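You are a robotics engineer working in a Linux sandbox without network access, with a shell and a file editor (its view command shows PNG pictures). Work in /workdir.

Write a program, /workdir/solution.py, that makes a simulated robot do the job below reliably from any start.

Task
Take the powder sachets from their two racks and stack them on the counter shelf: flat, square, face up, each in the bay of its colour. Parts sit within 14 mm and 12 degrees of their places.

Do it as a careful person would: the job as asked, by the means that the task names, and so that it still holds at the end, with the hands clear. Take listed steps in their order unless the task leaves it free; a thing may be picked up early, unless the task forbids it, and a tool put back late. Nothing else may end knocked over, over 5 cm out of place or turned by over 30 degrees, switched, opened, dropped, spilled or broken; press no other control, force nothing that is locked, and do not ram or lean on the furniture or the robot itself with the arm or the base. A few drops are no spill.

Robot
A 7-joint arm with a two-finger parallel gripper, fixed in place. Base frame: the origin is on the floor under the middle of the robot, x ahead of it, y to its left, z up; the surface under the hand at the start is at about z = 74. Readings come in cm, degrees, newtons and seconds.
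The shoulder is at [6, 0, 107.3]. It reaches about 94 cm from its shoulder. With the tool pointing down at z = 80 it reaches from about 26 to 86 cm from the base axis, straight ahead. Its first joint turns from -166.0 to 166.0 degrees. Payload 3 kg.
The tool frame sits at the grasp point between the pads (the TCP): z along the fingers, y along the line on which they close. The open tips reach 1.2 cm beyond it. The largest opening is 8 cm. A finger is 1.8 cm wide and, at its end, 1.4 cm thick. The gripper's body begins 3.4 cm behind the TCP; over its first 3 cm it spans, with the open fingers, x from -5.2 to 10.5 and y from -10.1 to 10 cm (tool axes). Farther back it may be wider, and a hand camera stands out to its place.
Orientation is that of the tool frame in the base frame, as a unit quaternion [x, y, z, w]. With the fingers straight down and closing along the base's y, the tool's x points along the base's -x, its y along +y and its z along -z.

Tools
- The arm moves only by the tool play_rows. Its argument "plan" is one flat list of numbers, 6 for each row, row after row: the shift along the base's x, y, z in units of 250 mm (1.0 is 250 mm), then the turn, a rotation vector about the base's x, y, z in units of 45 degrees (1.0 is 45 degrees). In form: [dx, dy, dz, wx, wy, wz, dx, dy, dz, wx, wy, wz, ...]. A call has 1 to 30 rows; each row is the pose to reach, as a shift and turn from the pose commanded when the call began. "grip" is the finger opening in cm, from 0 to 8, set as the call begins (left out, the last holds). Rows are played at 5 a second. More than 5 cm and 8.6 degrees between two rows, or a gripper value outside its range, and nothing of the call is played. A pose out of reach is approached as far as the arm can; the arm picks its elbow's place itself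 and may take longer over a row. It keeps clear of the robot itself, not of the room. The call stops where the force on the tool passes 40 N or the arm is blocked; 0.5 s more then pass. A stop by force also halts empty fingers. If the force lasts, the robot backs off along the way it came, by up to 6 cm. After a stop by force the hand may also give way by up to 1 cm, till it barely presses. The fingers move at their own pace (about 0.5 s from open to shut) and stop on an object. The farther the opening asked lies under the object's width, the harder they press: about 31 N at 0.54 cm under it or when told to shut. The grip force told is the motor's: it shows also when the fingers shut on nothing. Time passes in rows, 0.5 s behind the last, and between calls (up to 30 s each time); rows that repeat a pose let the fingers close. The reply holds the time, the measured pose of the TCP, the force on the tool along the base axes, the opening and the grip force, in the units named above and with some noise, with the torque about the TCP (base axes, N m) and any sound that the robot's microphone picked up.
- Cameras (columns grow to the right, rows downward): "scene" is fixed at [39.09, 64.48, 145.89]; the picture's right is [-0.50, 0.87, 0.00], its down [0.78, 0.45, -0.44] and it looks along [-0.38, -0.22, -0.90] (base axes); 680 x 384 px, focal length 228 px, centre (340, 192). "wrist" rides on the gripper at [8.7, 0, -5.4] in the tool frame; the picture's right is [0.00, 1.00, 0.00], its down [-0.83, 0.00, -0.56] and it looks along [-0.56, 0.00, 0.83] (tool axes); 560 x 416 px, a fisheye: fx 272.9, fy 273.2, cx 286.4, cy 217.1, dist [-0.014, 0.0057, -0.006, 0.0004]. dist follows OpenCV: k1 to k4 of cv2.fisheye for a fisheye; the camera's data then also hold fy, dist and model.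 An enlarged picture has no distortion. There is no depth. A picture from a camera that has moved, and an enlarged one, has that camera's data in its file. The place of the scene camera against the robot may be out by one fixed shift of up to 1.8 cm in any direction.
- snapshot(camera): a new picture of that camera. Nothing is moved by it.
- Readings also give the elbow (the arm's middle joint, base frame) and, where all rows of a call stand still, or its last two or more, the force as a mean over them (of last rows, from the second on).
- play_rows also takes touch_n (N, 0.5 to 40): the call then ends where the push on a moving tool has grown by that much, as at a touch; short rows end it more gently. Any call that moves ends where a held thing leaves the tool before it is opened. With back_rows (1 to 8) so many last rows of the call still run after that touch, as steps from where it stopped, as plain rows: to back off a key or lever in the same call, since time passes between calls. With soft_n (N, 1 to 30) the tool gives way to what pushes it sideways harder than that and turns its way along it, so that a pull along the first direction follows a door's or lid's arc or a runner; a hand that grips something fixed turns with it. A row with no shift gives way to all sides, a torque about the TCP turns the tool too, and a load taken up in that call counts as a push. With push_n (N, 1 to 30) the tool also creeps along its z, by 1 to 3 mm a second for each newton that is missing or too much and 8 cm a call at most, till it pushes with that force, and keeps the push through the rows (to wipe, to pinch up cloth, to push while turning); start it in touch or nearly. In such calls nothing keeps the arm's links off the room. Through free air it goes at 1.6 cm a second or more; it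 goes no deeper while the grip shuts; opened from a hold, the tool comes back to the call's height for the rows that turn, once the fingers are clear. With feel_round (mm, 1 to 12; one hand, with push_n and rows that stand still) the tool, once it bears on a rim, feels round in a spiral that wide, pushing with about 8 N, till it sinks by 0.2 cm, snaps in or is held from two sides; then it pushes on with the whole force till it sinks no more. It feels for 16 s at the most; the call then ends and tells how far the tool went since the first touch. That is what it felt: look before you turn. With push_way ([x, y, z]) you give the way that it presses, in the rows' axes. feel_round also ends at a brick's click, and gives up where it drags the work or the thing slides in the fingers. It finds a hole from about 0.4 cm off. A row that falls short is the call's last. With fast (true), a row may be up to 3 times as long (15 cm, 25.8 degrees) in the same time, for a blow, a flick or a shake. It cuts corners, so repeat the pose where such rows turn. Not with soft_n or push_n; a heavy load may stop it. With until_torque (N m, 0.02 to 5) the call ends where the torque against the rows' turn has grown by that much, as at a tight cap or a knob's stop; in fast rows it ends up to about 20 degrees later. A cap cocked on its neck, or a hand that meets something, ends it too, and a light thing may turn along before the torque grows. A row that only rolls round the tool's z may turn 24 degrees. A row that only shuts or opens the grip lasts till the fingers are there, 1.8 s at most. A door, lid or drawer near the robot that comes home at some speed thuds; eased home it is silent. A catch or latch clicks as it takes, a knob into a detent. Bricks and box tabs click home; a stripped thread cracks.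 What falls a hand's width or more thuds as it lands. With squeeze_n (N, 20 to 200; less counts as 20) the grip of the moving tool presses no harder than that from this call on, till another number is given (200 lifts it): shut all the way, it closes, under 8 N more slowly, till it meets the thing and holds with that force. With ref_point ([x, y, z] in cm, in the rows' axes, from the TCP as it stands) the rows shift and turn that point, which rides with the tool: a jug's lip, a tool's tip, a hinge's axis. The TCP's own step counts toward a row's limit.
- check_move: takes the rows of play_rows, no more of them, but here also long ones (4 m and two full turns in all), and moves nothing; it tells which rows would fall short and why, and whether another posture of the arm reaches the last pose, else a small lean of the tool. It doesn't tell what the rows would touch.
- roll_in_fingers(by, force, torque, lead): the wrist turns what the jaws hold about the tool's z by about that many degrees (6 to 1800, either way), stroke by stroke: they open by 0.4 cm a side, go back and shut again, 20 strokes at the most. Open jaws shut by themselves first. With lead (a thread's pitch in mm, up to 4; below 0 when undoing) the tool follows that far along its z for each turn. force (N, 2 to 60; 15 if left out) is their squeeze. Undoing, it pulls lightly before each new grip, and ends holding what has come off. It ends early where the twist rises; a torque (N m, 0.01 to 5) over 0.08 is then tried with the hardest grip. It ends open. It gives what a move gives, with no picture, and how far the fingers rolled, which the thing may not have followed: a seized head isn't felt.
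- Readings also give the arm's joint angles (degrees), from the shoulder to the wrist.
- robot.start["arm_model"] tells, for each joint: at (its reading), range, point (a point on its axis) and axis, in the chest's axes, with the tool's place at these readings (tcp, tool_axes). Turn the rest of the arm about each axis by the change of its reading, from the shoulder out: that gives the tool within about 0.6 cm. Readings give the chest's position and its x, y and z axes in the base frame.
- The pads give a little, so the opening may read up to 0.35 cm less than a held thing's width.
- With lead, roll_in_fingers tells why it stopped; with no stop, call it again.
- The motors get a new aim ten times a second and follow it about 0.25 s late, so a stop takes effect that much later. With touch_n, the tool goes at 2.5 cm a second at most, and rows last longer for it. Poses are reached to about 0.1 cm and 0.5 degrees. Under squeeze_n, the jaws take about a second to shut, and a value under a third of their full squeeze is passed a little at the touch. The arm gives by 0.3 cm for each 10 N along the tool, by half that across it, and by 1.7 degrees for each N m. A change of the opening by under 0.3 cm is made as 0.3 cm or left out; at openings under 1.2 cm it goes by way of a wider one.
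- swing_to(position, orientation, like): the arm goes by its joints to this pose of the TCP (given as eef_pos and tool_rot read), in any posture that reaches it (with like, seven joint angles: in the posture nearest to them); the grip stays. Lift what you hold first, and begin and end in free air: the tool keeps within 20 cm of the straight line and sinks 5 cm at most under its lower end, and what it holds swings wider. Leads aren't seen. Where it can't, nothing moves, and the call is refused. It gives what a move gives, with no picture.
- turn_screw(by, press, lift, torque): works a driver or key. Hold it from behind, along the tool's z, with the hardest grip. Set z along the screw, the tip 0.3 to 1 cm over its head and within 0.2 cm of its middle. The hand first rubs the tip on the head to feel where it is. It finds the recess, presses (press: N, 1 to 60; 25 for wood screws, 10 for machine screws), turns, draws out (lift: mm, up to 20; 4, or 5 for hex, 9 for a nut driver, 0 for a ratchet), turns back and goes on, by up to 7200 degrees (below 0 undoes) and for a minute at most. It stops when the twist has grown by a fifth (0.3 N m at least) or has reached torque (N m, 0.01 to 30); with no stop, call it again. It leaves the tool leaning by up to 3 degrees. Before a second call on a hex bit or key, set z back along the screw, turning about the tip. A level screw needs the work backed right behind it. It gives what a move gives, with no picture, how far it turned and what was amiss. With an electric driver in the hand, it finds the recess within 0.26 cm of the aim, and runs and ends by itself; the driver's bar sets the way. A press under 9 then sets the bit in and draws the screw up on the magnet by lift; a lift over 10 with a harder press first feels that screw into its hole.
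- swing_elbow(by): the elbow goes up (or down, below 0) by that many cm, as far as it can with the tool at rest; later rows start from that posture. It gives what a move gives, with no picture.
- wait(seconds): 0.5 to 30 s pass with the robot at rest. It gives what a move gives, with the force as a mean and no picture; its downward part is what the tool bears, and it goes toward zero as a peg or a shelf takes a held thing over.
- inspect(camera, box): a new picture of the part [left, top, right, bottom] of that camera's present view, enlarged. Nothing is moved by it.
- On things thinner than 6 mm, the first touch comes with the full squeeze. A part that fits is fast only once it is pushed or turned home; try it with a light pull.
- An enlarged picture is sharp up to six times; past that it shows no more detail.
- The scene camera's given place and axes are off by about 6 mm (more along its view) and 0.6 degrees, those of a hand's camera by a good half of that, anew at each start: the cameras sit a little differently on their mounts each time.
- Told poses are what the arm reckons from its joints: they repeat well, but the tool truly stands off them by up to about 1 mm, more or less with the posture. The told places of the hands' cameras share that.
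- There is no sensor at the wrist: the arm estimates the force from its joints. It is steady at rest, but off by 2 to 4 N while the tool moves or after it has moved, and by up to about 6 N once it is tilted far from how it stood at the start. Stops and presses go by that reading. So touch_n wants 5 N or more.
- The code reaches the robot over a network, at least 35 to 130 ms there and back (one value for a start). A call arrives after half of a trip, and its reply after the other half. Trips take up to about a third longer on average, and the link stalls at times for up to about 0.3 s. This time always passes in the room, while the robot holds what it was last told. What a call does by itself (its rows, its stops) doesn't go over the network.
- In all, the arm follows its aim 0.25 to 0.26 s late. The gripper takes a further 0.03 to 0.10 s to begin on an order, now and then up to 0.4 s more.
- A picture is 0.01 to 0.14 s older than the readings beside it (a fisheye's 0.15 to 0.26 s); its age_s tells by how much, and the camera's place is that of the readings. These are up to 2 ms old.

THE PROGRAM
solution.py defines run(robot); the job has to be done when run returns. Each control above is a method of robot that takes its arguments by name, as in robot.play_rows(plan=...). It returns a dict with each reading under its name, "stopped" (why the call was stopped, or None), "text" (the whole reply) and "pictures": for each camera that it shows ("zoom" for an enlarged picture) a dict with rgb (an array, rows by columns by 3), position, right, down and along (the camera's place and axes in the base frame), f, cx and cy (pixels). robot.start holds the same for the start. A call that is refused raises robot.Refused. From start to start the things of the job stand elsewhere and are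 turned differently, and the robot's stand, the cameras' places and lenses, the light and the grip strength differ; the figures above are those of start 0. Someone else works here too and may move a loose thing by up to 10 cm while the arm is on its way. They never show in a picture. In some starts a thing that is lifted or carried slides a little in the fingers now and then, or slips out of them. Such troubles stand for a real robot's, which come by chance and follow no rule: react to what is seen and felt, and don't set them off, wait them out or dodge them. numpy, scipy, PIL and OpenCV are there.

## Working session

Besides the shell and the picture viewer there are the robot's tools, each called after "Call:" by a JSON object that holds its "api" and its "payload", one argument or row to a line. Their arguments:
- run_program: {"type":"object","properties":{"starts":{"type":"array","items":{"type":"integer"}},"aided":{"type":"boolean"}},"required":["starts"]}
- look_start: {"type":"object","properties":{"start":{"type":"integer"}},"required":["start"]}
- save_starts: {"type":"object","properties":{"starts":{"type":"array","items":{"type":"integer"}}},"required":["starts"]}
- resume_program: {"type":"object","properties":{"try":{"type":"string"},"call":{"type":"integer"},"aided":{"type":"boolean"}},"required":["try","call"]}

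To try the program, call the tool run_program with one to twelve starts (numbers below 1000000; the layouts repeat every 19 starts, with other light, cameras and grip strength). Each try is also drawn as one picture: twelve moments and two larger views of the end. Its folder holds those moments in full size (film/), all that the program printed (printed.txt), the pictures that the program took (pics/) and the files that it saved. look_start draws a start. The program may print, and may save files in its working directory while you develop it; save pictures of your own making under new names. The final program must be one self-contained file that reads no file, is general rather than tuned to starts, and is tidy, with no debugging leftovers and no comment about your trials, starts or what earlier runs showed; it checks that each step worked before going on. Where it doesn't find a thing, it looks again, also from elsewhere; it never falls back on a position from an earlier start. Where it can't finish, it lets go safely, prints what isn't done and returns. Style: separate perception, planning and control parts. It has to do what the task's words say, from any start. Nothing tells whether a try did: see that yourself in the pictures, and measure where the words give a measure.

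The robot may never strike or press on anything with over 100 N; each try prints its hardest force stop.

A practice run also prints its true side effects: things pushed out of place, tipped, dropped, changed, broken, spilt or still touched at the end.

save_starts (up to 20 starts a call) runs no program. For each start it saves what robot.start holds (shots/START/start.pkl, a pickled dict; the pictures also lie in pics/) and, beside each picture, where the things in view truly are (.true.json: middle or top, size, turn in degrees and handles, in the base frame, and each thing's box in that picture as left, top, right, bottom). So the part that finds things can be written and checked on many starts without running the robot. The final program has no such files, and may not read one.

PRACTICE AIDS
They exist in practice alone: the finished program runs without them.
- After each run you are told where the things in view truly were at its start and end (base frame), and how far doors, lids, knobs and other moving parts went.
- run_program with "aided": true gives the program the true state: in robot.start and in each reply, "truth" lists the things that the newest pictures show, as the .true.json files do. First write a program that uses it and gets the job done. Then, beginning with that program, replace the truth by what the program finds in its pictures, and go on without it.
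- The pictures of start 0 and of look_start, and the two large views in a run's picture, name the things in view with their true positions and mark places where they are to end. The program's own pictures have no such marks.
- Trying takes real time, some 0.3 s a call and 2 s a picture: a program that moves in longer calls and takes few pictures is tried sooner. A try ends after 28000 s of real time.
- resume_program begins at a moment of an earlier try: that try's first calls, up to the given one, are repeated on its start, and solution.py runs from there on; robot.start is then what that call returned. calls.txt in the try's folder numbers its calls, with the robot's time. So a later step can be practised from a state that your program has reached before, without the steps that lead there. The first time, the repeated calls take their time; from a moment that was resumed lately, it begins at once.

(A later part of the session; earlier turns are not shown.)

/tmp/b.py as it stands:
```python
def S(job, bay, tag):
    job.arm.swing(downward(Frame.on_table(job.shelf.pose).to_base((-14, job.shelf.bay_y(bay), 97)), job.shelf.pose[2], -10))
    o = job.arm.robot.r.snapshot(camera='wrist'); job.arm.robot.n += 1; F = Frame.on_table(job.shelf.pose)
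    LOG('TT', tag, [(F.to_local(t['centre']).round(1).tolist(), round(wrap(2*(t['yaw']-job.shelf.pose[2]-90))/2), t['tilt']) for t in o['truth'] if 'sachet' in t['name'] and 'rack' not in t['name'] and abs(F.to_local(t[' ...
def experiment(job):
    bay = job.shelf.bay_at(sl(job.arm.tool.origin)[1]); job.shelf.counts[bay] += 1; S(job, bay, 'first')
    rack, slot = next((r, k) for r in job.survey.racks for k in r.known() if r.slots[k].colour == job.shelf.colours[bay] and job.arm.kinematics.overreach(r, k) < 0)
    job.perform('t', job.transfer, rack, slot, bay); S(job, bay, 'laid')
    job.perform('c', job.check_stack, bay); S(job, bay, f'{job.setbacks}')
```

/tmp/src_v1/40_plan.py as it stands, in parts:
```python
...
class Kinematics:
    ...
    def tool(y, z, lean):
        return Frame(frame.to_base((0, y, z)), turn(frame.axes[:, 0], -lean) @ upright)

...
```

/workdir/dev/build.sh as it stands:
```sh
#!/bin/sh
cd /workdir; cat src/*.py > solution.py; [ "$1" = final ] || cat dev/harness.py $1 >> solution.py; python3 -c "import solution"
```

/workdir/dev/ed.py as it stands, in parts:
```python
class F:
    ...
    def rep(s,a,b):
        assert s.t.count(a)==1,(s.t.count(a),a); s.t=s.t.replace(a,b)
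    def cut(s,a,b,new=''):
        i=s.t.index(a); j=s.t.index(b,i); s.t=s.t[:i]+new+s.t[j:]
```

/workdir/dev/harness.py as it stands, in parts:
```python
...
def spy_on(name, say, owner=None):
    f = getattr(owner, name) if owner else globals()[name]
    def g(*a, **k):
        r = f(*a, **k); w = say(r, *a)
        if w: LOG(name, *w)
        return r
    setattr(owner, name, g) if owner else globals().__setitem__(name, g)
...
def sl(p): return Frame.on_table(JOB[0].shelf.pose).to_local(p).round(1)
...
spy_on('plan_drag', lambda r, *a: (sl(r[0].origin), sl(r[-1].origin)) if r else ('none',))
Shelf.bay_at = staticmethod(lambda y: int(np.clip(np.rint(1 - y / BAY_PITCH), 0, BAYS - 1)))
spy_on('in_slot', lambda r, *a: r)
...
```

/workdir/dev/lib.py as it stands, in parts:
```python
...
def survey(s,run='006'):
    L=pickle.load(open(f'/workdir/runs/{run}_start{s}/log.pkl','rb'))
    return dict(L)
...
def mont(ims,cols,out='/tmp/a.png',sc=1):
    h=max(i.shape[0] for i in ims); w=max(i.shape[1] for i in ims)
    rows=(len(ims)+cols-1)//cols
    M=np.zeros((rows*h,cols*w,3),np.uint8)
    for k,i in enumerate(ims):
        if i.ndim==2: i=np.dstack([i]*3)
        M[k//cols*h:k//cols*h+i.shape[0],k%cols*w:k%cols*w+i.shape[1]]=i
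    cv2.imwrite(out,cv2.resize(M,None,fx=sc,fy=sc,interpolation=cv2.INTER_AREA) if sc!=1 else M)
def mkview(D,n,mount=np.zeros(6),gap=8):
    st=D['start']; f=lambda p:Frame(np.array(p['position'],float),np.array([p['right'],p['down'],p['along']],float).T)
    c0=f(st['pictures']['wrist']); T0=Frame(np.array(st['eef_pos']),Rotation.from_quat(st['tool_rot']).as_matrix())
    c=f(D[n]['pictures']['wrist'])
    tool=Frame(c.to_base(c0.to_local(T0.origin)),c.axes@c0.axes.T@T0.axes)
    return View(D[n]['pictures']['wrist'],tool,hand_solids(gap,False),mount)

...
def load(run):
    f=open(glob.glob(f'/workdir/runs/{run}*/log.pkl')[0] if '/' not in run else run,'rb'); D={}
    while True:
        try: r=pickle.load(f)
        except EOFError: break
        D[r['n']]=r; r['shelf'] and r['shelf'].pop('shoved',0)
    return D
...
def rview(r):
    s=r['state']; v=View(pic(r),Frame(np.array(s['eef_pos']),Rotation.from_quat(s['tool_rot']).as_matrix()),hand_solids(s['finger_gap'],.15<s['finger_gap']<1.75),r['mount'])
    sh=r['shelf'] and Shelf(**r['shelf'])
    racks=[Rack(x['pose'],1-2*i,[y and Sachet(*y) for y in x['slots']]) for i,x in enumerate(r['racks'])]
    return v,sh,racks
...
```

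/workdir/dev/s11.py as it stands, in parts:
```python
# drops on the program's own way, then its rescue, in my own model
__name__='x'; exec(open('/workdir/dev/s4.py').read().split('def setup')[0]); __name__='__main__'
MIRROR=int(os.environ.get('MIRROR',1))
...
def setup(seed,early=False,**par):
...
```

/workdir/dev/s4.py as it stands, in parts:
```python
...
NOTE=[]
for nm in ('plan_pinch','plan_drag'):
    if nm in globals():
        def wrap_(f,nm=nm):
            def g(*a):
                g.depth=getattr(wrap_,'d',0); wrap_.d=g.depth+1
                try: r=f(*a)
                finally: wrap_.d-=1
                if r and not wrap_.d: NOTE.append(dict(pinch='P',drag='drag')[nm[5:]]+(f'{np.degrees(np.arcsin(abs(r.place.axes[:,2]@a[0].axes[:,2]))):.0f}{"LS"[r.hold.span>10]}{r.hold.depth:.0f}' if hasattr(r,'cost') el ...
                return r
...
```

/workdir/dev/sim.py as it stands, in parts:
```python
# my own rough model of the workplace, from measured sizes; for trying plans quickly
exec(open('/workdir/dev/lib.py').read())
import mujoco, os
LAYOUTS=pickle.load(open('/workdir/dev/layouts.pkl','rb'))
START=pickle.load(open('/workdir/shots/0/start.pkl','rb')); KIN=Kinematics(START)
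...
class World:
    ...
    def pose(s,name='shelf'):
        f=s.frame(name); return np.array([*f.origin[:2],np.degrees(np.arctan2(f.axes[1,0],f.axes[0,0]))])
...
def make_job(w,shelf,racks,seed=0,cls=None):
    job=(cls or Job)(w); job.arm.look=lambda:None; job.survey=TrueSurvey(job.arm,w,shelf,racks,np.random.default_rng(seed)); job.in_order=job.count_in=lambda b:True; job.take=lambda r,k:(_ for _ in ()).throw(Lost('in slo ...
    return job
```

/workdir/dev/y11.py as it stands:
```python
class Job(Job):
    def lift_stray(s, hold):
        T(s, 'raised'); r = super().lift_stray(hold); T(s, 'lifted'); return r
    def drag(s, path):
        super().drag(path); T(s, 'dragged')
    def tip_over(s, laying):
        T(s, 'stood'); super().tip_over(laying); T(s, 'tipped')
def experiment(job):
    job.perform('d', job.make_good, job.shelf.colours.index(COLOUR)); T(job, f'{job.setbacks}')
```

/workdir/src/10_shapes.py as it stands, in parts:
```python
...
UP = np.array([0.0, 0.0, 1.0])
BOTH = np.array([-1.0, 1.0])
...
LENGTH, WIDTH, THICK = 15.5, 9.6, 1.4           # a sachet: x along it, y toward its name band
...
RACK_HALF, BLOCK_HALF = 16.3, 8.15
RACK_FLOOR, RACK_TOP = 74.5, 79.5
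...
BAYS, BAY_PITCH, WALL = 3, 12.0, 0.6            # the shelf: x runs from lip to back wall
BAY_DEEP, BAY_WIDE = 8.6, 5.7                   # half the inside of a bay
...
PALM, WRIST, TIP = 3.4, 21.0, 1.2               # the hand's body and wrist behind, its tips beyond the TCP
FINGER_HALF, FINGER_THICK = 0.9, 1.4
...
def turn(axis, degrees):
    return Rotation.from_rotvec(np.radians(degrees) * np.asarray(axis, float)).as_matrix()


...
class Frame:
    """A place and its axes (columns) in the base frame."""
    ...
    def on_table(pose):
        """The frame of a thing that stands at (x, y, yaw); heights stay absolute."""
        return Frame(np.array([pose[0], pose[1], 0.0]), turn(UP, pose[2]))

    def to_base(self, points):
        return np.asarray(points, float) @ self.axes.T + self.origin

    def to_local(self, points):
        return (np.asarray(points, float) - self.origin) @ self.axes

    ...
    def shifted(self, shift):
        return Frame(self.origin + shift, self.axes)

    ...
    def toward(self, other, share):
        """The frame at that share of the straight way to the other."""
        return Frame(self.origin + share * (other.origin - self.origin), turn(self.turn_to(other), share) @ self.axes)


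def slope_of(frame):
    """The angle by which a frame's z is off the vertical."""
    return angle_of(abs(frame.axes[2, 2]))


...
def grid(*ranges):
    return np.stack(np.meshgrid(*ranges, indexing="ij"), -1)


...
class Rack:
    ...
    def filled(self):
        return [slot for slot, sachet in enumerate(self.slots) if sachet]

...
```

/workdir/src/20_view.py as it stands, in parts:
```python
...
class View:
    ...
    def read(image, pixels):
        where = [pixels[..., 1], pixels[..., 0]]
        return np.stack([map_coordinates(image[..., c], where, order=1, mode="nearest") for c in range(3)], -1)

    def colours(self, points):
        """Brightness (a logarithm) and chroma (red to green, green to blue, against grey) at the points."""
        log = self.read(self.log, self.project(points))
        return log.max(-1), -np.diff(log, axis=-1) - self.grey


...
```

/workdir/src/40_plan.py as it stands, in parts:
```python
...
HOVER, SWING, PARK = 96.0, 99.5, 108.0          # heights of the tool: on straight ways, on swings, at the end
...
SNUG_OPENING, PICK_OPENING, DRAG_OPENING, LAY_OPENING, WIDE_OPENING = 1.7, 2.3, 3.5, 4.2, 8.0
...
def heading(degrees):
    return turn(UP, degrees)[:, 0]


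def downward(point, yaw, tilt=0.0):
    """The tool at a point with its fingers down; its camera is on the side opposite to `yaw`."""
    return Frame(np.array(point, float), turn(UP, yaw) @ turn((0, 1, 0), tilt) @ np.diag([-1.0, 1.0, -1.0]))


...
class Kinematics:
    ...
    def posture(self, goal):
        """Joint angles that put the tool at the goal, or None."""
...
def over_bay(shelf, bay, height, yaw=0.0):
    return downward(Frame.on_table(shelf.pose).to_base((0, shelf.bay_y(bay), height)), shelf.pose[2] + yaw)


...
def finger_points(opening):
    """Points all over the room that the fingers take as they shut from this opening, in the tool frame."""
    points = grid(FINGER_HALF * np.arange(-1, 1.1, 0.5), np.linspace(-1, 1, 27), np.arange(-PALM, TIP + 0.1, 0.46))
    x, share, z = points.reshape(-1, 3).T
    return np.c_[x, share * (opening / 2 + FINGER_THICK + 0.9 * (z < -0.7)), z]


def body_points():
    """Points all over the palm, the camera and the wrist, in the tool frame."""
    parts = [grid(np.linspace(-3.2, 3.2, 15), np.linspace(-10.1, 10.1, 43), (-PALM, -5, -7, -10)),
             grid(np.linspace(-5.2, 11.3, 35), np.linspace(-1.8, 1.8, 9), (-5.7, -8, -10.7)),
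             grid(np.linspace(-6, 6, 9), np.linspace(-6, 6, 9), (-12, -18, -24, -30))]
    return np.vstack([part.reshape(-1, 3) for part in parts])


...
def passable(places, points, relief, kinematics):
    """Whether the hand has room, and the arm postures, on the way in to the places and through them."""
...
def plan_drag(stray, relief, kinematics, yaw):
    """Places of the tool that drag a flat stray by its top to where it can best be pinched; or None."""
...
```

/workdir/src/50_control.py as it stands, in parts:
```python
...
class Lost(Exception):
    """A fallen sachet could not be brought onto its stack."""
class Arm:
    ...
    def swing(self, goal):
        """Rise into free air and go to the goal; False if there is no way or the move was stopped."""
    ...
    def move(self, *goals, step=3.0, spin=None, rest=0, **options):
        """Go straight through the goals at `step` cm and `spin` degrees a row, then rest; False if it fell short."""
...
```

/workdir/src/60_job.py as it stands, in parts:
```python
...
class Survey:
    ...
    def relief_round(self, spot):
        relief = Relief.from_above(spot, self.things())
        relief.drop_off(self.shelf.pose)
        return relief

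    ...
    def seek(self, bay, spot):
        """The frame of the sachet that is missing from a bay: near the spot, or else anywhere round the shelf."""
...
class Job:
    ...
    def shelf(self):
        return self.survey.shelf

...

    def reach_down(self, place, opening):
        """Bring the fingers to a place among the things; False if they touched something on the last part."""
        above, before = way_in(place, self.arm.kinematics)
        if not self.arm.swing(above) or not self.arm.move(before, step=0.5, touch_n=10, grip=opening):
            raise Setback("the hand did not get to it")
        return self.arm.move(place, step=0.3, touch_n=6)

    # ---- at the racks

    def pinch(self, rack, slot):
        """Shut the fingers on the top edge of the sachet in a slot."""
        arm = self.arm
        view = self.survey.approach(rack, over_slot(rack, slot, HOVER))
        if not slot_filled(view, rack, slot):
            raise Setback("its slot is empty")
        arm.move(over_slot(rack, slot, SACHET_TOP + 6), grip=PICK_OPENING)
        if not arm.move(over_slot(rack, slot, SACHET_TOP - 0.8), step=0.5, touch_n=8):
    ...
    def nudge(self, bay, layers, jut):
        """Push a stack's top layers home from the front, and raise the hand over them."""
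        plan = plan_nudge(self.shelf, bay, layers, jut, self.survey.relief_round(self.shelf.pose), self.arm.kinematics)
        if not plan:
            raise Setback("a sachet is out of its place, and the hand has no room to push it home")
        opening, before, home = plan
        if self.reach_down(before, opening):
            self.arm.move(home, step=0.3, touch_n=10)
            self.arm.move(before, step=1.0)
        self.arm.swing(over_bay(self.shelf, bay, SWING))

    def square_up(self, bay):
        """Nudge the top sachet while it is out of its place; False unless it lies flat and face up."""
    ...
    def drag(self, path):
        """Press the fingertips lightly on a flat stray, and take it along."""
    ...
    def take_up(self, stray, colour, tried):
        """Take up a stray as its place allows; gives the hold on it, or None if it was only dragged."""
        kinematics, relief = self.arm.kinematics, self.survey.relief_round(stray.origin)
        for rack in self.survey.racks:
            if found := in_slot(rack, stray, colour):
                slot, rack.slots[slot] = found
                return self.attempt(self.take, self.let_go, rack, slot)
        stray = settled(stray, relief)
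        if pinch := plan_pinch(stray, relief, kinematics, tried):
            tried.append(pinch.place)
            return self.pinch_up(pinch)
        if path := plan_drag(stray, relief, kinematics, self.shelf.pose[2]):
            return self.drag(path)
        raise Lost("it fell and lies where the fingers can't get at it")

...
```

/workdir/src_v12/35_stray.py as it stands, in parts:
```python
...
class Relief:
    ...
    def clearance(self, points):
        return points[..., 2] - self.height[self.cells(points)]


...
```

```bash
cd /workdir; cat > /tmp/e.py <<'EOF'
exec(open('dev/ed.py').read())
with F('40') as f:
    f.t=f.t.rstrip('\n')+'''


def plan_shove(stray, relief, kinematics, shelf):
    """The shut fingers behind a stray that is wedged beside the shelf, and where they have pushed it out; or None."""
    (x, y, z), forward = Frame.on_table(shelf.pose).to_local(stray.origin), heading(shelf.pose[2])
    along = stray.axes[:, 0] * np.sign(stray.axes[:, 0] @ forward)
    if abs(y) < 1.5 * BAY_PITCH or along @ forward < 0.85 or x < -BAY_DEEP:
        return None
    hand = np.vstack([finger_points(0.0), body_points()])
    lowest = z + WIDTH / 2 * abs(stray.axes[2, 1]) + 0.3 - PALM
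    for way, bend, offset, yaw in product((x + 11, x / 2 + 5), (0, -6, 6), (0, 1, -1, 2, -2, 3, -3), BOTH):
        edge = stray.origin + LENGTH / 2 * along + offset * stray.axes[:, 1]
        touching = downward(edge + FINGER_THICK * along, shelf.pose[2] + bend + 90 * yaw)
        places = [touching.shifted(-gone * heading(shelf.pose[2] + bend)) for gone in np.linspace(-1.5, way, 5)]
        if edge[2] > lowest and passable(places, hand, relief, kinematics):
            return places[0], places[-1]
    return None


'''
with F('60') as f:
    f.rep('''    # ---- at the racks
''','''    def push(self, opening, before, beyond):
        """Bring the fingers down before something, push it along with them, and draw them back from it."""
        if self.reach_down(before, opening):
            self.arm.move(beyond, step=0.3, touch_n=10)
            self.arm.move(self.arm.tool.toward(before, 0.3), step=1.0)

    # ---- at the racks
''')
    f.cut('        opening, before, home = plan\n','        self.arm.swing(over_bay(self.shelf, bay, SWING))\n\n    def square_up','        self.push(*plan)\n')
    f.rep('''        raise Lost("it fell and lies where''','''        if path := plan_shove(stray, relief, kinematics, self.shelf):
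            return self.push(0.0, *path)
        raise Lost("it fell and lies where''')
    f.rep("or None if it was only dragged.","or None if it was only moved.")
with F('dev/s4.py') as f:
    f.rep("('plan_pinch','plan_drag')","('plan_pinch','plan_drag','plan_shove')"); f.rep("drag='drag')","drag='drag',shove='shove')")
with F('dev/harness.py') as f:
    f.rep("Shelf.bay_at =","spy_on('plan_shove', lambda r, *a: (sl(r[0].origin), sl(r[-1].origin)) if r else ('none',))\nShelf.bay_at =")
EOF
python3 /tmp/e.py; tail -c 200 src/40_plan.py | cat -A | tail -4; export OMP_NUM_THREADS=1 OPENBLAS_NUM_THREADS=1; time python3 dev/s11.py "[1026,1068,1106,1128,1221]" 0; cat /tmp/s4.txt | sed -E 's/ +/ /g'| cut -c1-200; grep -E '^ok   [0-9]+ gap' /tmp/s11_a.txt | sed -E 's/ +/ /g; s/k\[[^]]*\] b. at\[[^]]*\]//; s/->.* F[0-9]+//' | cut -c4-90
```

```text
            return places[0], places[-1]$
    return None$
$
$
fails 5 of 5 peak 0 cpu 1.1 | gap 0/5
FAIL 1026 gap k[3, 0, 0] b2 at[ 2. -22. 94.] [ -0.6 -22.6 76.8] y1 s32 up -> [ -0.6 -22.6 76.8] y1 s32 up F0 !an't_get_at_it
FAIL 1068 gap k[3, 6, 5] b2 at[ 3. 24. 94.] [10.1 22.1 77.1] y-9 s38 up -> [10.1 22.1 77.1] y-9 s38 up F0 !an't_get_at_it
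FAIL 1106 gap k[3, 6, 5] b2 at[ 2. 27. 94.] [ 0.1 22.6 77.2] y4 s39 dn -> [ 0.1 22.6 77.2] y4 s39 dn F0 !an't_get_at_it
FAIL 1128 gap k[4, 6, 6] b0 at[ 3. -28. 94.] [ 2.7 -22.6 76.9] y2 s35 up -> [ 2.7 -22.6 76.9] y2 s35 up F0 !an't_get_at_it
FAIL 1221 gap k[3, 6, 5] b2 at[ 3. 28. 94.] [ 2.4 22.5 77.3] y4 s40 dn -> [ 2.4 22.5 77.3] y4 s40 dn F0 !an't_get_at_it
1004 gap  [ 2.1 21.3 85.4] y57 s67 up  P0L2 laid
1008 gap  [ 6.5 -20. 85.3] y-51 s8 up  P45L2 laid
1011 gap  [ 2.7 -24.4 89. ] y64 s90 dn  P0L2 laid
1051 gap  [-2.3 22.5 76.9] y-0 s34 dn  P62S1 !moved laid drag P45L1 laid
1061 gap  [ 0.4 -20.1 84.9] y64 s3 dn  P45L2 laid
1064 gap  [ 2.4 -26.7 84.1] y-89 s71 dn  P15L2 laid
1069 gap  [ -0.2 -25.3 83.3] y-87 s85 dn  P0S2 laid
1075 gap  [ 3. 26.3 84.3] y-73 s90 dn  P0L2 laid
1078 gap  [ 2.9 -23.3 78.5] y5 s65 dn  P15L1 laid
1097 gap  [-9.7 25. 78.2] y-87 s31 dn  P45S2 laid
1123 gap  [ 5. 27. 79.3] y84 s90 up  P0L2 laid
1140 gap  [ 3.6 26.7 82.9] y-88 s43 up  P37L1 laid
1146 gap  [-1. 22.5 77.7] y-6 s47 up  P15L1 laid
1151 gap  [ 1.2 -21.4 78.2] y3 s57 up  P30L0 fell
1154 gap  [-8. 24.2 80.4] y-63 s54 dn  P0S2 laid
1159 gap  [ 0.8 21.7 78. ] y-3 s53 up  P30L0 laid
1177 gap  [ -1.6 -22.6 76.7] y0 s31 up  P42L1 fell
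1181 gap  [ 0.5 26.6 84.3] y90 s82 dn  P0L2 laid
1191 gap  [ 2.5 26.4 84. ] y75 s68 up  P0L2 laid
1212 gap  [ -0.8 -24.5 85.5] y-78 s32 up  P30L2 laid
1215 gap  [ 4.2 21. 85. ] y35 s3 up  P55S2 laid
1217 gap  [ -2.4 -21.7 78.8] y5 s84 up  P0L1 laid
1220 gap  [ 8.6 -24.9 79.1] y-85 s34 up  P55S2 laid
1222 gap  [ 0.8 25.7 84.9] y74 s90 dn  P0L2 laid
1226 gap  [ 2.4 20.7 83.4] y34 s51 up  P30L1 laid
1237 gap  [ -0.6 -21. 78.8] y8 s83 up  P0L1 laid
1255 gap  [-2.4 23.2 78.8] y-32 s83 up  P0L2 laid
1256 gap  [ 2.4 -23.6 87. ] y61 s90 dn  P0L2 laid
1267 gap  [ 2. 24.2 85.4] y74 s68 up  P0L2 laid
1269 gap  [-2.5 22.2 77.3] y4 s40 up  P37L0 fell P45S2 laid
1273 gap  [-6.8 23.2 80.4] y89 s53 up  P15S2 laid
1285 gap  [ 1.4 -24.5 83.2] y-64 s46 up  P30L2 !met P30L1 laid
1295 gap  [ 0.2 -23.1 78.7] y-11 s77 dn  P15L2 laid
real	0m4.461s
user	0m6.485s
sys	0m0.220s
```

```bash
cd /workdir; cat > /tmp/t.py <<'EOF'
import sys; sys.argv=['x']
exec(open('/workdir/dev/s11.py').read().split("if __name__=='__main__':\n    seeds")[0])
for seed in (1026,1068,1106,1128,1221):
    w,shelf,racks,bay,T,at=setup(seed); job=make_job(w,shelf,racks,seed); stray=job.survey.seek(0,0); relief=job.survey.relief_round(stray.origin); F=Frame.on_table(shelf.pose)
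    (x,y,z),forward=F.to_local(stray.origin),heading(shelf.pose[2]); along=stray.axes[:,0]*np.sign(stray.axes[:,0]@forward)
    r=racks[int(y<0)]; print(seed,w.say(),'rack',F.to_local(np.append(r.pose[:2],0)).round(1),round(r.pose[2]-shelf.pose[2]),r.filled(),'lowest',z+WIDTH/2*abs(stray.axes[2,1])+.3-PALM)
    for offset in (0,1.5,-1.5):
        edge=stray.origin+LENGTH/2*along+offset*stray.axes[:,1]
        for yaw in BOTH:
            t=downward(edge+FINGER_THICK*along,shelf.pose[2]+90*yaw); P=[t.shifted(-g*forward) for g in np.linspace(-1.5,x+11,5)]
            print('  ',F.to_local(edge).round(1),yaw,[round(relief.clearance(p.to_base(finger_points(0))).min(),1).item() for p in P],[round(relief.clearance(p.to_base(body_points())).min(),1).item() for p in P],[KIN.posture(p) is not None for p in P[::4]])
EOF
python3 /tmp/t.py
```

```text
1026 [ -0.6 -22.6  76.8] y1 s32 up rack [ -1.1 -35.4   0. ] 3 [0, 1, 2, 3, 4, 5, 7, 8] lowest 75.89903192409587
   [  7.2 -22.4  76.4] -1.0 [1.2, 1.2, 1.2, 1.2, 1.2] [-2.8, -2.8, -2.1, -2.1, -0.9] [True, True]
   [  7.2 -22.4  76.4] 1.0 [1.2, 1.2, 1.2, 1.2, 1.2] [-2.8, -2.8, -2.1, -2.1, -1.9] [True, True]
   [  7.2 -21.1  77.2] -1.0 [2.0, 2.0, 2.0, 2.0, 2.0] [-4.4, -4.4, -4.4, -3.7, -3.7] [True, True]
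   [  7.2 -21.1  77.2] 1.0 [2.0, 2.0, 2.0, 2.0, 2.0] [-4.4, -4.4, -4.4, -3.7, -3.7] [True, True]
   [  7.3 -23.7  75.7] -1.0 [0.5, 0.5, 0.5, 0.5, 0.5] [-5.0, -3.6, -2.9, -2.9, -2.7] [True, True]
   [  7.3 -23.7  75.7] 1.0 [0.5, 0.5, 0.5, 0.5, 0.5] [-5.0, -2.7, -2.7, -2.7, -2.7] [True, True]
1068 [10.1 22.1 77.1] y-9 s38 up rack [ 8.3 34.4  0. ] -9 [] lowest 76.84622326351915
   [17.7 21.  77.2] -1.0 [-7.7, -0.9, 2.0, 2.0, 2.0] [-13.6, -6.7, -4.4, -4.4, -3.7] [True, True]
   [17.7 21.  77.2] 1.0 [-7.7, -0.9, 2.0, 2.0, 2.0] [-13.6, -6.7, -4.4, -4.4, -3.7] [True, True]
   [17.9 22.2 78.1] -1.0 [-7.1, -0.2, 2.9, 2.9, 2.9] [-12.9, -6.1, -1.2, -0.5, 0.7] [True, True]
   [17.9 22.2 78.1] 1.0 [-7.1, -0.2, 2.9, 2.9, 2.9] [-12.9, -6.1, -1.2, -0.5, 0.9] [True, True]
   [17.5 19.8 76.3] -1.0 [-8.1, -1.5, 1.1, 1.1, 1.1] [-14.2, -7.4, -5.2, -5.2, -4.5] [True, True]
   [17.5 19.8 76.3] 1.0 [-8.1, -1.5, 1.1, 1.1, 1.1] [-14.2, -7.4, -5.2, -5.2, -4.5] [True, True]
1106 [ 0.1 22.6 77.2] y4 s39 dn rack [-0.3 34.3  0. ] 4 [] lowest 76.79657527098422
   [ 8.  23.1 76.6] -1.0 [1.4, 1.4, 1.4, 1.4, 1.4] [-2.7, -2.7, -2.0, -2.0, -0.7] [True, True]
   [ 8.  23.1 76.6] 1.0 [1.4, 1.4, 1.4, 1.4, 1.4] [-2.7, -2.7, -2.0, -2.0, -0.6] [True, True]
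   [ 8.  22.  75.7] -1.0 [0.4, 0.4, 0.4, 0.4, 0.4] [-3.6, -3.6, -2.9, -2.9, -1.5] [True, True]
   [ 8.  22.  75.7] 1.0 [0.4, 0.4, 0.4, 0.4, 0.4] [-3.6, -3.6, -2.9, -2.9, -1.7] [True, True]
   [ 8.  24.3 77.6] -1.0 [2.3, 2.3, 2.3, 2.3, 2.3] [-1.5, 1.5, 1.5, 1.5, 1.5] [True, True]
   [ 8.  24.3 77.6] 1.0 [2.3, 2.3, 2.3, 2.3, 2.3] [-1.7, -1.7, -1.0, -1.0, 0.4] [True, True]
1128 [  2.7 -22.6  76.9] y2 s35 up rack [ -1.  -35.3   0. ] 3 [1] lowest 76.65953795604904
   [ 10.6 -21.7  76.9] -1.0 [0.5, 1.7, 1.7, 1.7, 1.7] [-5.3, -2.4, -1.7, -1.7, -0.9] [True, True]
   [ 10.6 -21.7  76.9] 1.0 [0.5, 1.7, 1.7, 1.7, 1.7] [-5.3, -2.4, -1.7, -1.7, -0.9] [True, True]
   [ 10.7 -22.9  77.8] -1.0 [1.2, 2.6, 2.6, 2.6, 2.6] [-4.7, -1.5, -0.8, -0.8, 0.0] [True, True]
   [ 10.7 -22.9  77.8] 1.0 [1.2, 2.6, 2.6, 2.6, 2.6] [-4.7, -1.5, -0.8, -0.8, 0.6] [True, True]
   [ 10.5 -20.5  76. ] -1.0 [-0.1, 0.8, 0.8, 0.8, 0.8] [-6.2, -5.6, -5.6, -5.6, -4.9] [True, True]
   [ 10.5 -20.5  76. ] 1.0 [-0.1, 0.8, 0.8, 0.8, 0.8] [-6.2, -5.6, -5.6, -5.6, -4.9] [True, True]
1221 [ 2.4 22.5 77.3] y4 s40 dn rack [-0.2 34.3  0. ] 4 [] lowest 77.11120099902726
   [ 9.7 23.3 77.1] -1.0 [1.8, 1.9, 1.9, 1.9, 1.9] [-4.0, -1.5, -1.5, -1.4, -0.1] [False, True]
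   [ 9.7 23.3 77.1] 1.0 [1.8, 1.9, 1.9, 1.9, 1.9] [-4.0, -2.2, -1.5, -1.5, -0.1] [False, True]
   [ 9.9 22.1 78. ] -1.0 [2.7, 2.8, 2.8, 2.8, 2.8] [-3.4, -1.3, -0.6, -0.6, 0.7] [False, True]
   [ 9.9 22.1 78. ] 1.0 [2.7, 2.8, 2.8, 2.8, 2.8] [-3.4, -1.3, -0.6, -0.6, 0.8] [False, True]
   [ 9.6 24.5 76.2] -1.0 [1.0, 1.0, 1.0, 1.0, 1.0] [-4.7, -0.4, 0.1, 0.1, 0.1] [False, True]
   [ 9.6 24.5 76.2] 1.0 [1.0, 1.0, 1.0, 1.0, 1.0] [-4.7, -3.1, -2.4, -2.4, -1.0] [False, True]
```

```bash
cd /workdir; cat > /tmp/t.py <<'EOF'
exec(open('/workdir/dev/lib.py').read())
L=pickle.load(open('/workdir/dev/layouts.pkl','rb')); ims=[]
for s in (0,1,3,5,8,11,14,16,17):
    p=json.load(open(f'/workdir/shots/{s}/pics/000_scene.json')); im=cv2.imread(f'/workdir/shots/{s}/pics/000_scene.png'); p=p.get('camera',p)
    F=Frame.on_table(L[s]['shelf']['pose']); G=grid(np.arange(45,-30,-.25),np.arange(60,-60,-.25),[74.])[:,:,0]
    C=Frame(np.array(p['position']),np.array([p['right'],p['down'],p['along']]).T); l=C.to_local(F.to_base(G)); u=l[...,:2]/l[...,2:]*p['f']+(p['cx'],p['cy'])
    o=cv2.remap(im,np.float32(u[...,0]),np.float32(u[...,1]),cv2.INTER_CUBIC); o=(255*(o/255)**.7).astype(np.uint8)
    for x in (14,24): cv2.line(o,(0,int((45-x)*4)),(480,int((45-x)*4)),(0,0,255),1)
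    cv2.putText(o,str(s),(5,290),0,.7,(0,255,255),2); ims.append(o)
mont(ims,3)
EOF
python3 /tmp/t.py
```

```text
(no output)
```

View /tmp/a.png

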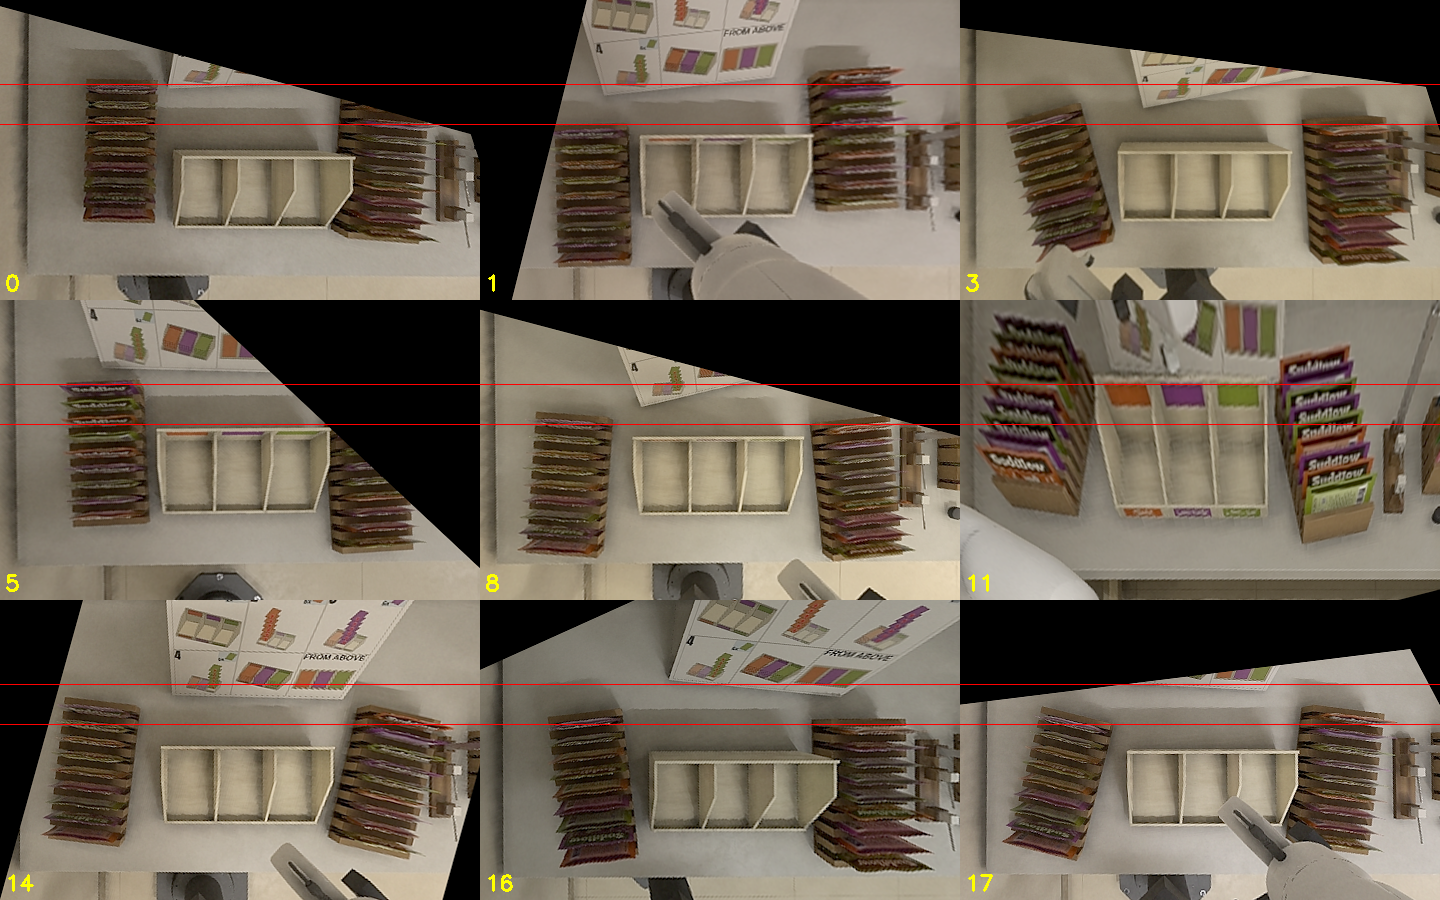

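```bash
cd /workdir; cat > /tmp/e.py <<'EOF'
exec(open('dev/ed.py').read())
with F('40') as f:
    f.t=f.t[:f.t.index('def plan_shove')]+'''def plan_pull(stray, relief, kinematics, shelf):
    """Places of the tool that pull a stray, which is shut in beside the shelf, out to the front by its top; or None."""
    (x, y, _), forward = Frame.on_table(shelf.pose).to_local(stray.origin), heading(shelf.pose[2])
    along, across, normal = (stray.axes * np.sign([stray.axes[:, 0] @ forward, 1, stray.axes[2, 2]])).T
    if abs(y) < 1.5 * BAY_PITCH or along @ forward < 0.85 or x < -BAY_DEEP or slope_of(stray) > 50:
        return None
    hand = np.vstack([finger_points(DRAG_OPENING), body_points()])
    yaw = np.degrees(np.arctan2(along[1], along[0]))
    presses = product((1, 0.5), (0, 1, -1, 2, -2), (3.3, 1.5), (0, 8, -8, 16, -16, 24, -24), (yaw, shelf.pose[2]), BOTH)
    for share, aside, ahead, roll, bearing, side in presses:
        axes = turn(heading(yaw), roll) @ downward(UP, yaw + 90 * side).axes
        spot = stray.origin - ahead * along + aside * across + THICK / 2 * normal
        corner = FINGER_HALF * abs((normal @ axes[:, 0]) / (normal @ axes[:, 2]))
        first = Frame(spot - (TIP + corner) * axes[:, 2], axes)
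        path = [first.shifted(-gone * heading(bearing)) for gone in np.linspace(0, share * (x + 11), 4)]
        if passable(path, hand, relief, kinematics):
            return path
    return None


'''
with F('60') as f:
    f.cut('    def push(self, opening','    # ---- at the racks')
    f.rep('        self.push(*plan)\n','''        opening, before, home = plan
        if self.reach_down(before, opening):
            self.arm.move(home, step=0.3, touch_n=10)
            self.arm.move(before, step=1.0)
''')
    f.cut("        if path := plan_drag(",'        raise Lost("it fell and lies where','''        path = plan_drag(stray, relief, kinematics, self.shelf.pose[2])
        if path := path or plan_pull(stray, relief, kinematics, self.shelf):
            return self.drag(path)
''')
    f.rep("or None if it was only moved.","or None if it was only dragged.")
EOF
python3 /tmp/e.py; sed -i 's/plan_shove/plan_pull/g; s/shove=.shove./pull="pull"/' dev/s4.py dev/harness.py; diff src_v12/60_job.py src/60_job.py | grep -c '^[<>]'; export OMP_NUM_THREADS=1 OPENBLAS_NUM_THREADS=1; time python3 dev/s11.py "[1026,1068,1106,1128,1221]" 0; cat /tmp/s4.txt | sed -E 's/ +/ /g'| cut -c1-200; grep -n -A3 '#328 ' runs/069_start41/out.txt | cut -c1-100;  grep -n -B2 -A4 'fit_stray' runs/069_start41/out.txt | head -12 | cut -c1-120
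```

```text
25
fails 2 of 5 peak 45 cpu 51.3 | gap 3/5
FAIL 1026 gap k[3, 0, 0] b2 at[ 2. -22. 94.] [ -0.6 -22.6 76.8] y1 s32 up -> [ -2.8 -12. 76.4] y-6 s8 up F18 pull pull !e_down_on_it pull drag drag P55L2 !met P55L1 !met drag P62L1 !met P55L2 laid !an
ok 1068 gap k[3, 6, 5] b2 at[ 3. 24. 94.] [10.1 22.1 77.1] y-9 s38 up -> [ 0.1 -11.9 82.7] y4 s0 up F14 pull P55L1 laid
ok 1106 gap k[3, 6, 5] b2 at[ 2. 27. 94.] [ 0.1 22.6 77.2] y4 s39 dn -> [ 0.1 -12.3 82.7] y-0 s0 up F10 pull P48L1 laid
FAIL 1128 gap k[4, 6, 6] b0 at[ 3. -28. 94.] [ 2.7 -22.6 76.9] y2 s35 up -> [ -4.5 -23.2 76.3] y3 s26 up F44 pull pull pull pull pull pull pull pull pull pull pull !taken_up_again
ok 1221 gap k[3, 6, 5] b2 at[ 3. 28. 94.] [ 2.4 22.5 77.3] y4 s40 dn -> [ 0.3 -12.2 82.7] y1 s0 up F45 pull pull drag pull !e_down_on_it drag drag drag P62S1 laid
404:   #328 play_ 558.2 [48.87, 27.8, 94.35] F [-1.1, -1.9, 0.2] g 0.0 32.3 q [26, 4, 7, 134, -1, 42
405-   #329 play_ 559.8 [48.88, 27.8, 94.35] F [-1.4, -2.0, -0.1] g 2.3 0.1 q [26, 4, 7, 134, -1, 42
406-   #330 play_ 560.7 [48.88, 27.79, 96.0] F [-1.5, -1.2, -0.2] g 2.3 0.0 q [26, 2, 7, 134, -1, 44
407-   #331 swing 562.7 [25.18, 47.92, 101.55] F [-1.2, -0.9, -0.6] g 2.3 0.0 q [43, -2, 25, 129, 1,
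423-   #346 swing 593.0 [54.57, 33.42, 103.03] F [0.4, -1.5, -1.3] g 2.3 0.0 q [32, 9, 3, 113, -1, 58, -190] 
424-   #348 pic
425:fit_stray 4 0.686 [52.42 25.32 76.92] [  3.39 -23.18  76.92] 3.763 33.014 down
426-   #349 swing 604.0 [44.45, 25.34, 102.97] F [-0.2, -1.6, -1.2] g 2.3 0.2 q [34, -12, -1, 139, 0, 54, 34] 
427-   #351 pic
428-   #352 swing 608.9 [52.35, 17.35, 103.03] F [-1.0, -2.2, -0.6] g 2.3 0.0 q [23, -6, -2, 132, -1, 54, -69] 
429-   #354 pic
--
432-   #358 swing 622.0 [52.39, 33.34, 102.99] F [-3.0, -2.1, -0.2] g 2.3 0.1 q [101, 17, -69, 116, 18, 59, 113] 
433-   #360 pic
434:fit_stray 8 1.279 [52.45 25.33 76.85] [  3.42 -23.19  76.85] 3.928 32.276 down
435-plan_pinch none
real	2m46.452s
user	4m15.857s
sys	0m0.239s
```

```bash
cd /workdir; cat dev/last.sh; (cat dev/y11.py; echo "COLOUR='orange'") > /tmp/b.py; python3 dev/mkres.py 069_start41 330 /tmp/b.py; grep -c . solution.py
```

```text
#!/bin/sh
cd /workdir; d=$(ls -d runs/*_start* | tail -1); grep -E '^TT|stopped|!!|fit_stray|plan_|in_slot' $d/out.txt | grep -v 'plan_.* none' | sed -E "s, stopped in row.*, STOP,; s,achet ,,g; s/np.float64//g; s/(\.[0-9][0-9])[0-9]+/\1/g; s/Hold\(face=/(/; s/^fit_stray ([0-9]+) ([-0-9.]+) \[[^]]*\]/fit \1 \2/; s/ +/ /g" | cut -c1-${1:-170}; cat $d/printed.txt
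1513
```

Call:
{"api": "resume_program", "payload": {
  "try": "069_start41",
  "call": 330,
  "aided": true
}}

```text
start 41: the program ran to its end; ended at 724 s after 69 calls; force stops 0; side effects: none; picture: runs/070_start41/film.png
truly, at the start (base frame, cm): washing powder sachet middle [4.7, 50.7, 79.3], turned 135.0 degrees; washing powder sachet middle [6.4, 53.7, 79.3], turned 135.0 degrees; washing powder sachet middle [8.2, 56.7, 79.3], turned 135.0 degrees; washing powder sachet middle [9.9, 59.8, 79.3], turned 135.0 degrees; washing powder sachet middle [11.7, 62.8, 79.3], turned 135.0 degrees; washing powder sachet middle [13.4, 65.9, 79.3], turned 135.0 degrees; washing powder sachet middle [15.1, 68.9, 79.3], turned 135.0 degrees; washing powder sachet middle [16.9, 71.9, 79.3], turned 135.0 degrees; washing powder sachet middle [18.6, 75.0, 79.3], turned 135.0 degrees; washing powder sachet middle [48.8, 3.2, 79.3], turned 135.0 degrees; washing powder sachet middle [51.1, 5.8, 79.3], turned 135.0 degrees; washing powder sachet middle [53.4, 8.4, 79.3], turned 135.0 degrees; washing powder sachet middle [55.7, 11.0, 79.3], turned 135.0 degrees; washing powder sachet middle [58.1, 13.6, 79.3], turned 135.0 degrees; washing powder sachet middle [60.4, 16.2, 79.3], turned 135.0 degrees; washing powder sachet middle [62.7, 18.8, 79.3], turned 135.0 degrees
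truly, at the end (base frame, cm): washing powder sachet middle [26.1, 47.6, 78.4], turned -45.0 degrees; washing powder sachet middle [34.2, 38.7, 78.4], turned -44.0 degrees; washing powder sachet middle [30.1, 18.5, 74.7], turned -44.0 degrees; washing powder sachet middle [33.9, 38.6, 77.0], turned -45.0 degrees; washing powder sachet middle [43.3, 30.9, 81.3], turned -44.0 degrees; washing powder sachet middle [42.7, 30.3, 79.9], turned -45.0 degrees; washing powder sachet middle [34.1, 39.1, 75.5], turned -45.0 degrees; washing powder sachet middle [42.4, 30.0, 78.4], turned -45.0 degrees; washing powder sachet middle [50.7, 3.8, 79.3], turned 53.0 degrees; washing powder sachet middle [34.5, 39.0, 82.7], turned -45.0 degrees; washing powder sachet middle [55.5, 8.9, 79.3], turned 53.0 degrees; washing powder sachet middle [34.3, 39.0, 81.3], turned -45.0 degrees; washing powder sachet middle [34.7, 39.2, 79.8], turned -45.0 degrees; washing powder sachet middle [52.0, 24.8, 74.7], turned 136.0 degrees; counter shelf middle [33.8, 39.3, 79.5], turned -45.0 degrees; leaflet middle [59.9, 57.4, 87.3], turned -34.0 degrees
```

```bash
cd /workdir; dev/last.sh 200; grep '^== tr\|SETBACK\|left the' runs/069_start41/out.txt | cut -c1-100 | tail -22
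```

```text
fit 4 0.68 [ 3.28 -23.16 76.93] 3.42 33.00 down
fit 8 1.27 [ 3.3 -23.3 76.91] 4.32 33.22 down
plan_pull [ -0. -23.2 79.4] [-14.3 -24.2 79.4]
 #364 play_ 642.2 [50.08, 22.97, 79.76] F [-2.2, -2.0, -0.4] g 3.5 0.0 q [29, 22, -1, 137, 1, 21, 68] STOP
TT dragged [-14.1 -24.2 75.2] F [2.6 2.2 3.6] [-17.31 -12.22 74.7 ] y-179 t0 [74.0, 75.4] | [ 0.8 -12.76 81.3 ] y-179 t0 [80.6, 82.0] | [-13.18 -37.1 79.3 ] y-86 t90 [74.5, 84.1] | [ 0.29 -0.81 82.7 ]
fit 4 0.59 [ 2.54 -23.06 74.93] -1.20 3.30 down
fit 8 1.28 [ 2.58 -23.15 74.88] -0.63 4.83 down
!! SETBACK it fell and lies where the fingers can't get at it
TT {'d': Lost("it fell and lies where the fingers can't get at it")} [ 8.2 -17.4 103. ] F [-2.1 -0.8 -0.1] [-17.34 -12.21 74.7 ] y-179 t0 [74.0, 75.4] | [ 0.76 -12.77 81.3 ] y-179 t0 [80.6, 82.0] | [-
== transfer the right rack 7 1 [3, 3, 3] drawn 0.0
== transfer the right rack 5 1 [3, 4, 3] drawn 0.0
== transfer the right rack 2 1 [3, 5, 3] drawn 0.0
== transfer the left rack 7 2 [3, 6, 3] drawn 0.0
== transfer the left rack 5 2 [3, 6, 4] drawn 0.0
== transfer the left rack 2 2 [3, 6, 5] drawn 0.0
== transfer the right rack 8 0 [3, 6, 6] drawn 0.0
   #328 play_ 558.2 [48.87, 27.8, 94.35] F [-1.1, -1.9, 0.2] g 0.0 32.3 q [26, 4, 7, 134, -1, 42, 20
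!! SETBACK it fell and lies where the fingers can't get at it
== transfer the right rack 3 0 [3, 6, 6] drawn 0.0
!! SETBACK the fingers missed it
!! SETBACK the fingers missed it
!! SETBACK the fingers missed it
!! SETBACK the fingers missed it
!! SETBACK the fingers missed it
!! SETBACK the fingers missed it
== transfer the right rack 1 0 [3, 6, 6] drawn 0.0
== transfer the right rack 3 0 [4, 6, 6] drawn 0.0
!! SETBACK the fingers missed it
!! SETBACK the fingers missed it
!! SETBACK the fingers missed it
!! SETBACK the fingers missed it
```

View /workdir/runs/070_start41/film.png

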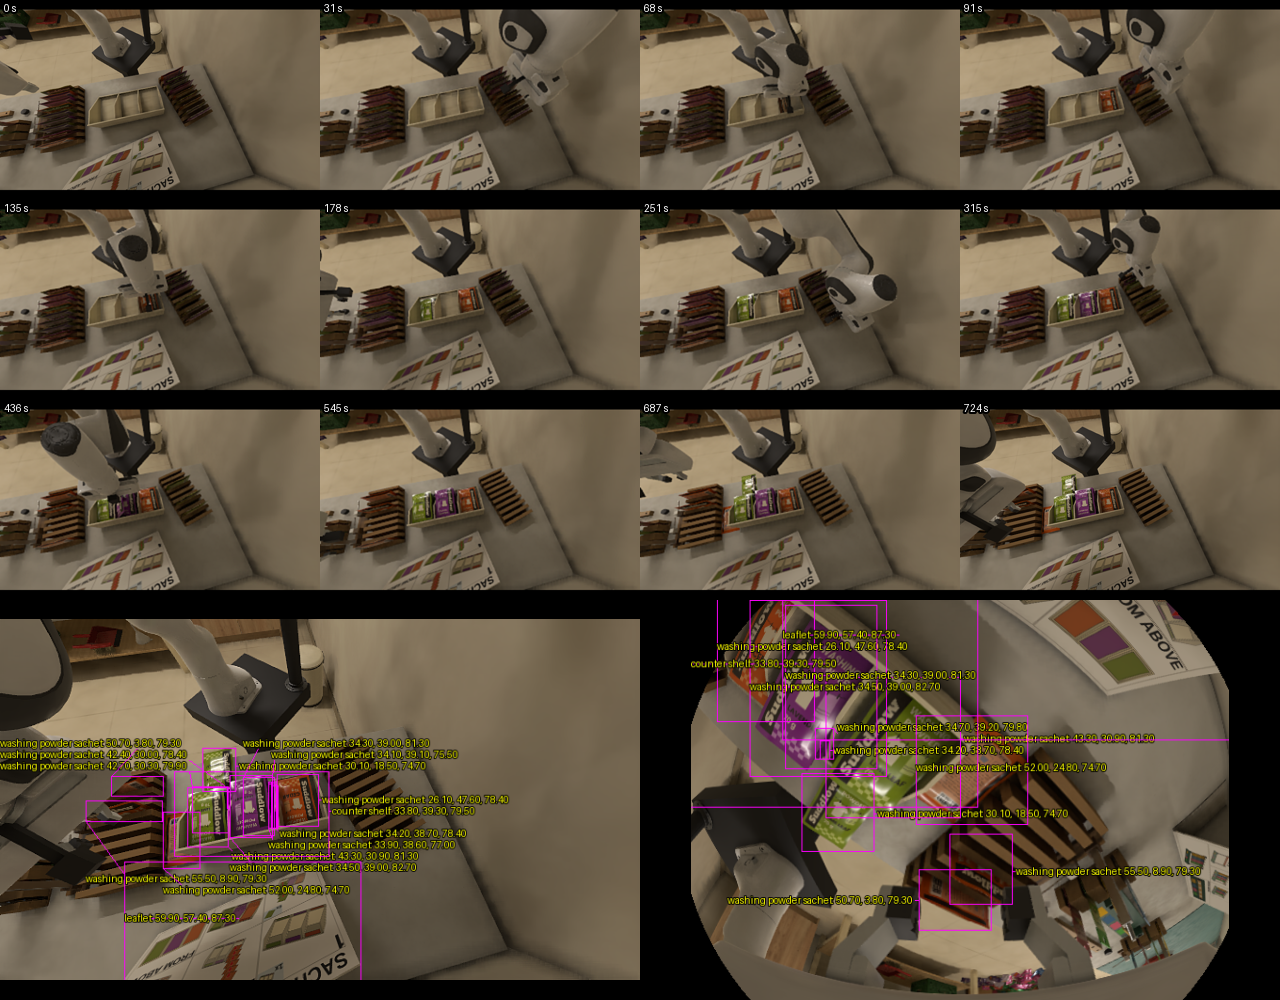

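```bash
cd /workdir; cat > /tmp/t.py <<'EOF'
exec(open('/workdir/dev/lib.py').read())
R=[]
for s in range(31,43):
    D=load(f'/workdir/runs/069_start{s}/log.pkl')
    for n,r in D.items():
        st=r['state']
        if not(.15<st['finger_gap']<1.75 and st['eef_pos'][2]<83): continue
        view,sh,racks=rview(r)
        side = grid(BLOCK_HALF + np.array([-1.0, 1.0]), [-2, -1.75, -1.5, 1.5, 1.75, 2], [view.tool.origin[2] - RACK_TOP])
        c=view.colours(view.tool.to_base(side[:, :, 0]))[1]; w,k=np.linalg.norm(c,axis=-1).mean(1)
        R.append((s,n,w,k,np.linalg.norm(c[0]-c[1],axis=-1).mean(),*c.mean(1).ravel()))
R=np.array(R); ok=R[:,2]>R[:,3]+.1
print(np.percentile(R[ok][:,2:],[0,2,50,98,100],axis=0)); print(R[~ok])
EOF
python3 /tmp/t.py
```

```text
[[ 0.29  0.01  0.2   0.17  0.24 -0.01 -0.  ]
 [ 0.31  0.01  0.22  0.17  0.25 -0.   -0.  ]
 [ 0.37  0.04  0.32  0.2   0.31  0.01  0.03]
 [ 0.46  0.18  0.44  0.28  0.4   0.07  0.16]
 [ 0.51  0.21  0.47  0.31  0.44  0.17  0.18]]
[[ 41.   377.     0.4    0.54   0.49   0.22   0.33   0.35   0.41]
 [ 41.   387.     0.39   0.53   0.49   0.23   0.32   0.35   0.39]
 [ 41.   397.     0.4    0.52   0.47   0.22   0.33   0.35   0.39]
 [ 41.   407.     0.41   0.52   0.45   0.22   0.34   0.35   0.38]
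 [ 41.   417.     0.39   0.52   0.46   0.22   0.33   0.35   0.38]
 [ 41.   427.     0.4    0.54   0.5    0.22   0.33   0.36   0.41]
 [ 41.   474.     0.39   0.4    0.37   0.22   0.33   0.29   0.28]
 [ 41.   484.     0.39   0.46   0.43   0.22   0.32   0.33   0.32]
 [ 41.   494.     0.41   0.46   0.43   0.22   0.34   0.33   0.32]
 [ 41.   504.     0.41   0.36   0.34   0.22   0.34   0.27   0.23]]
```

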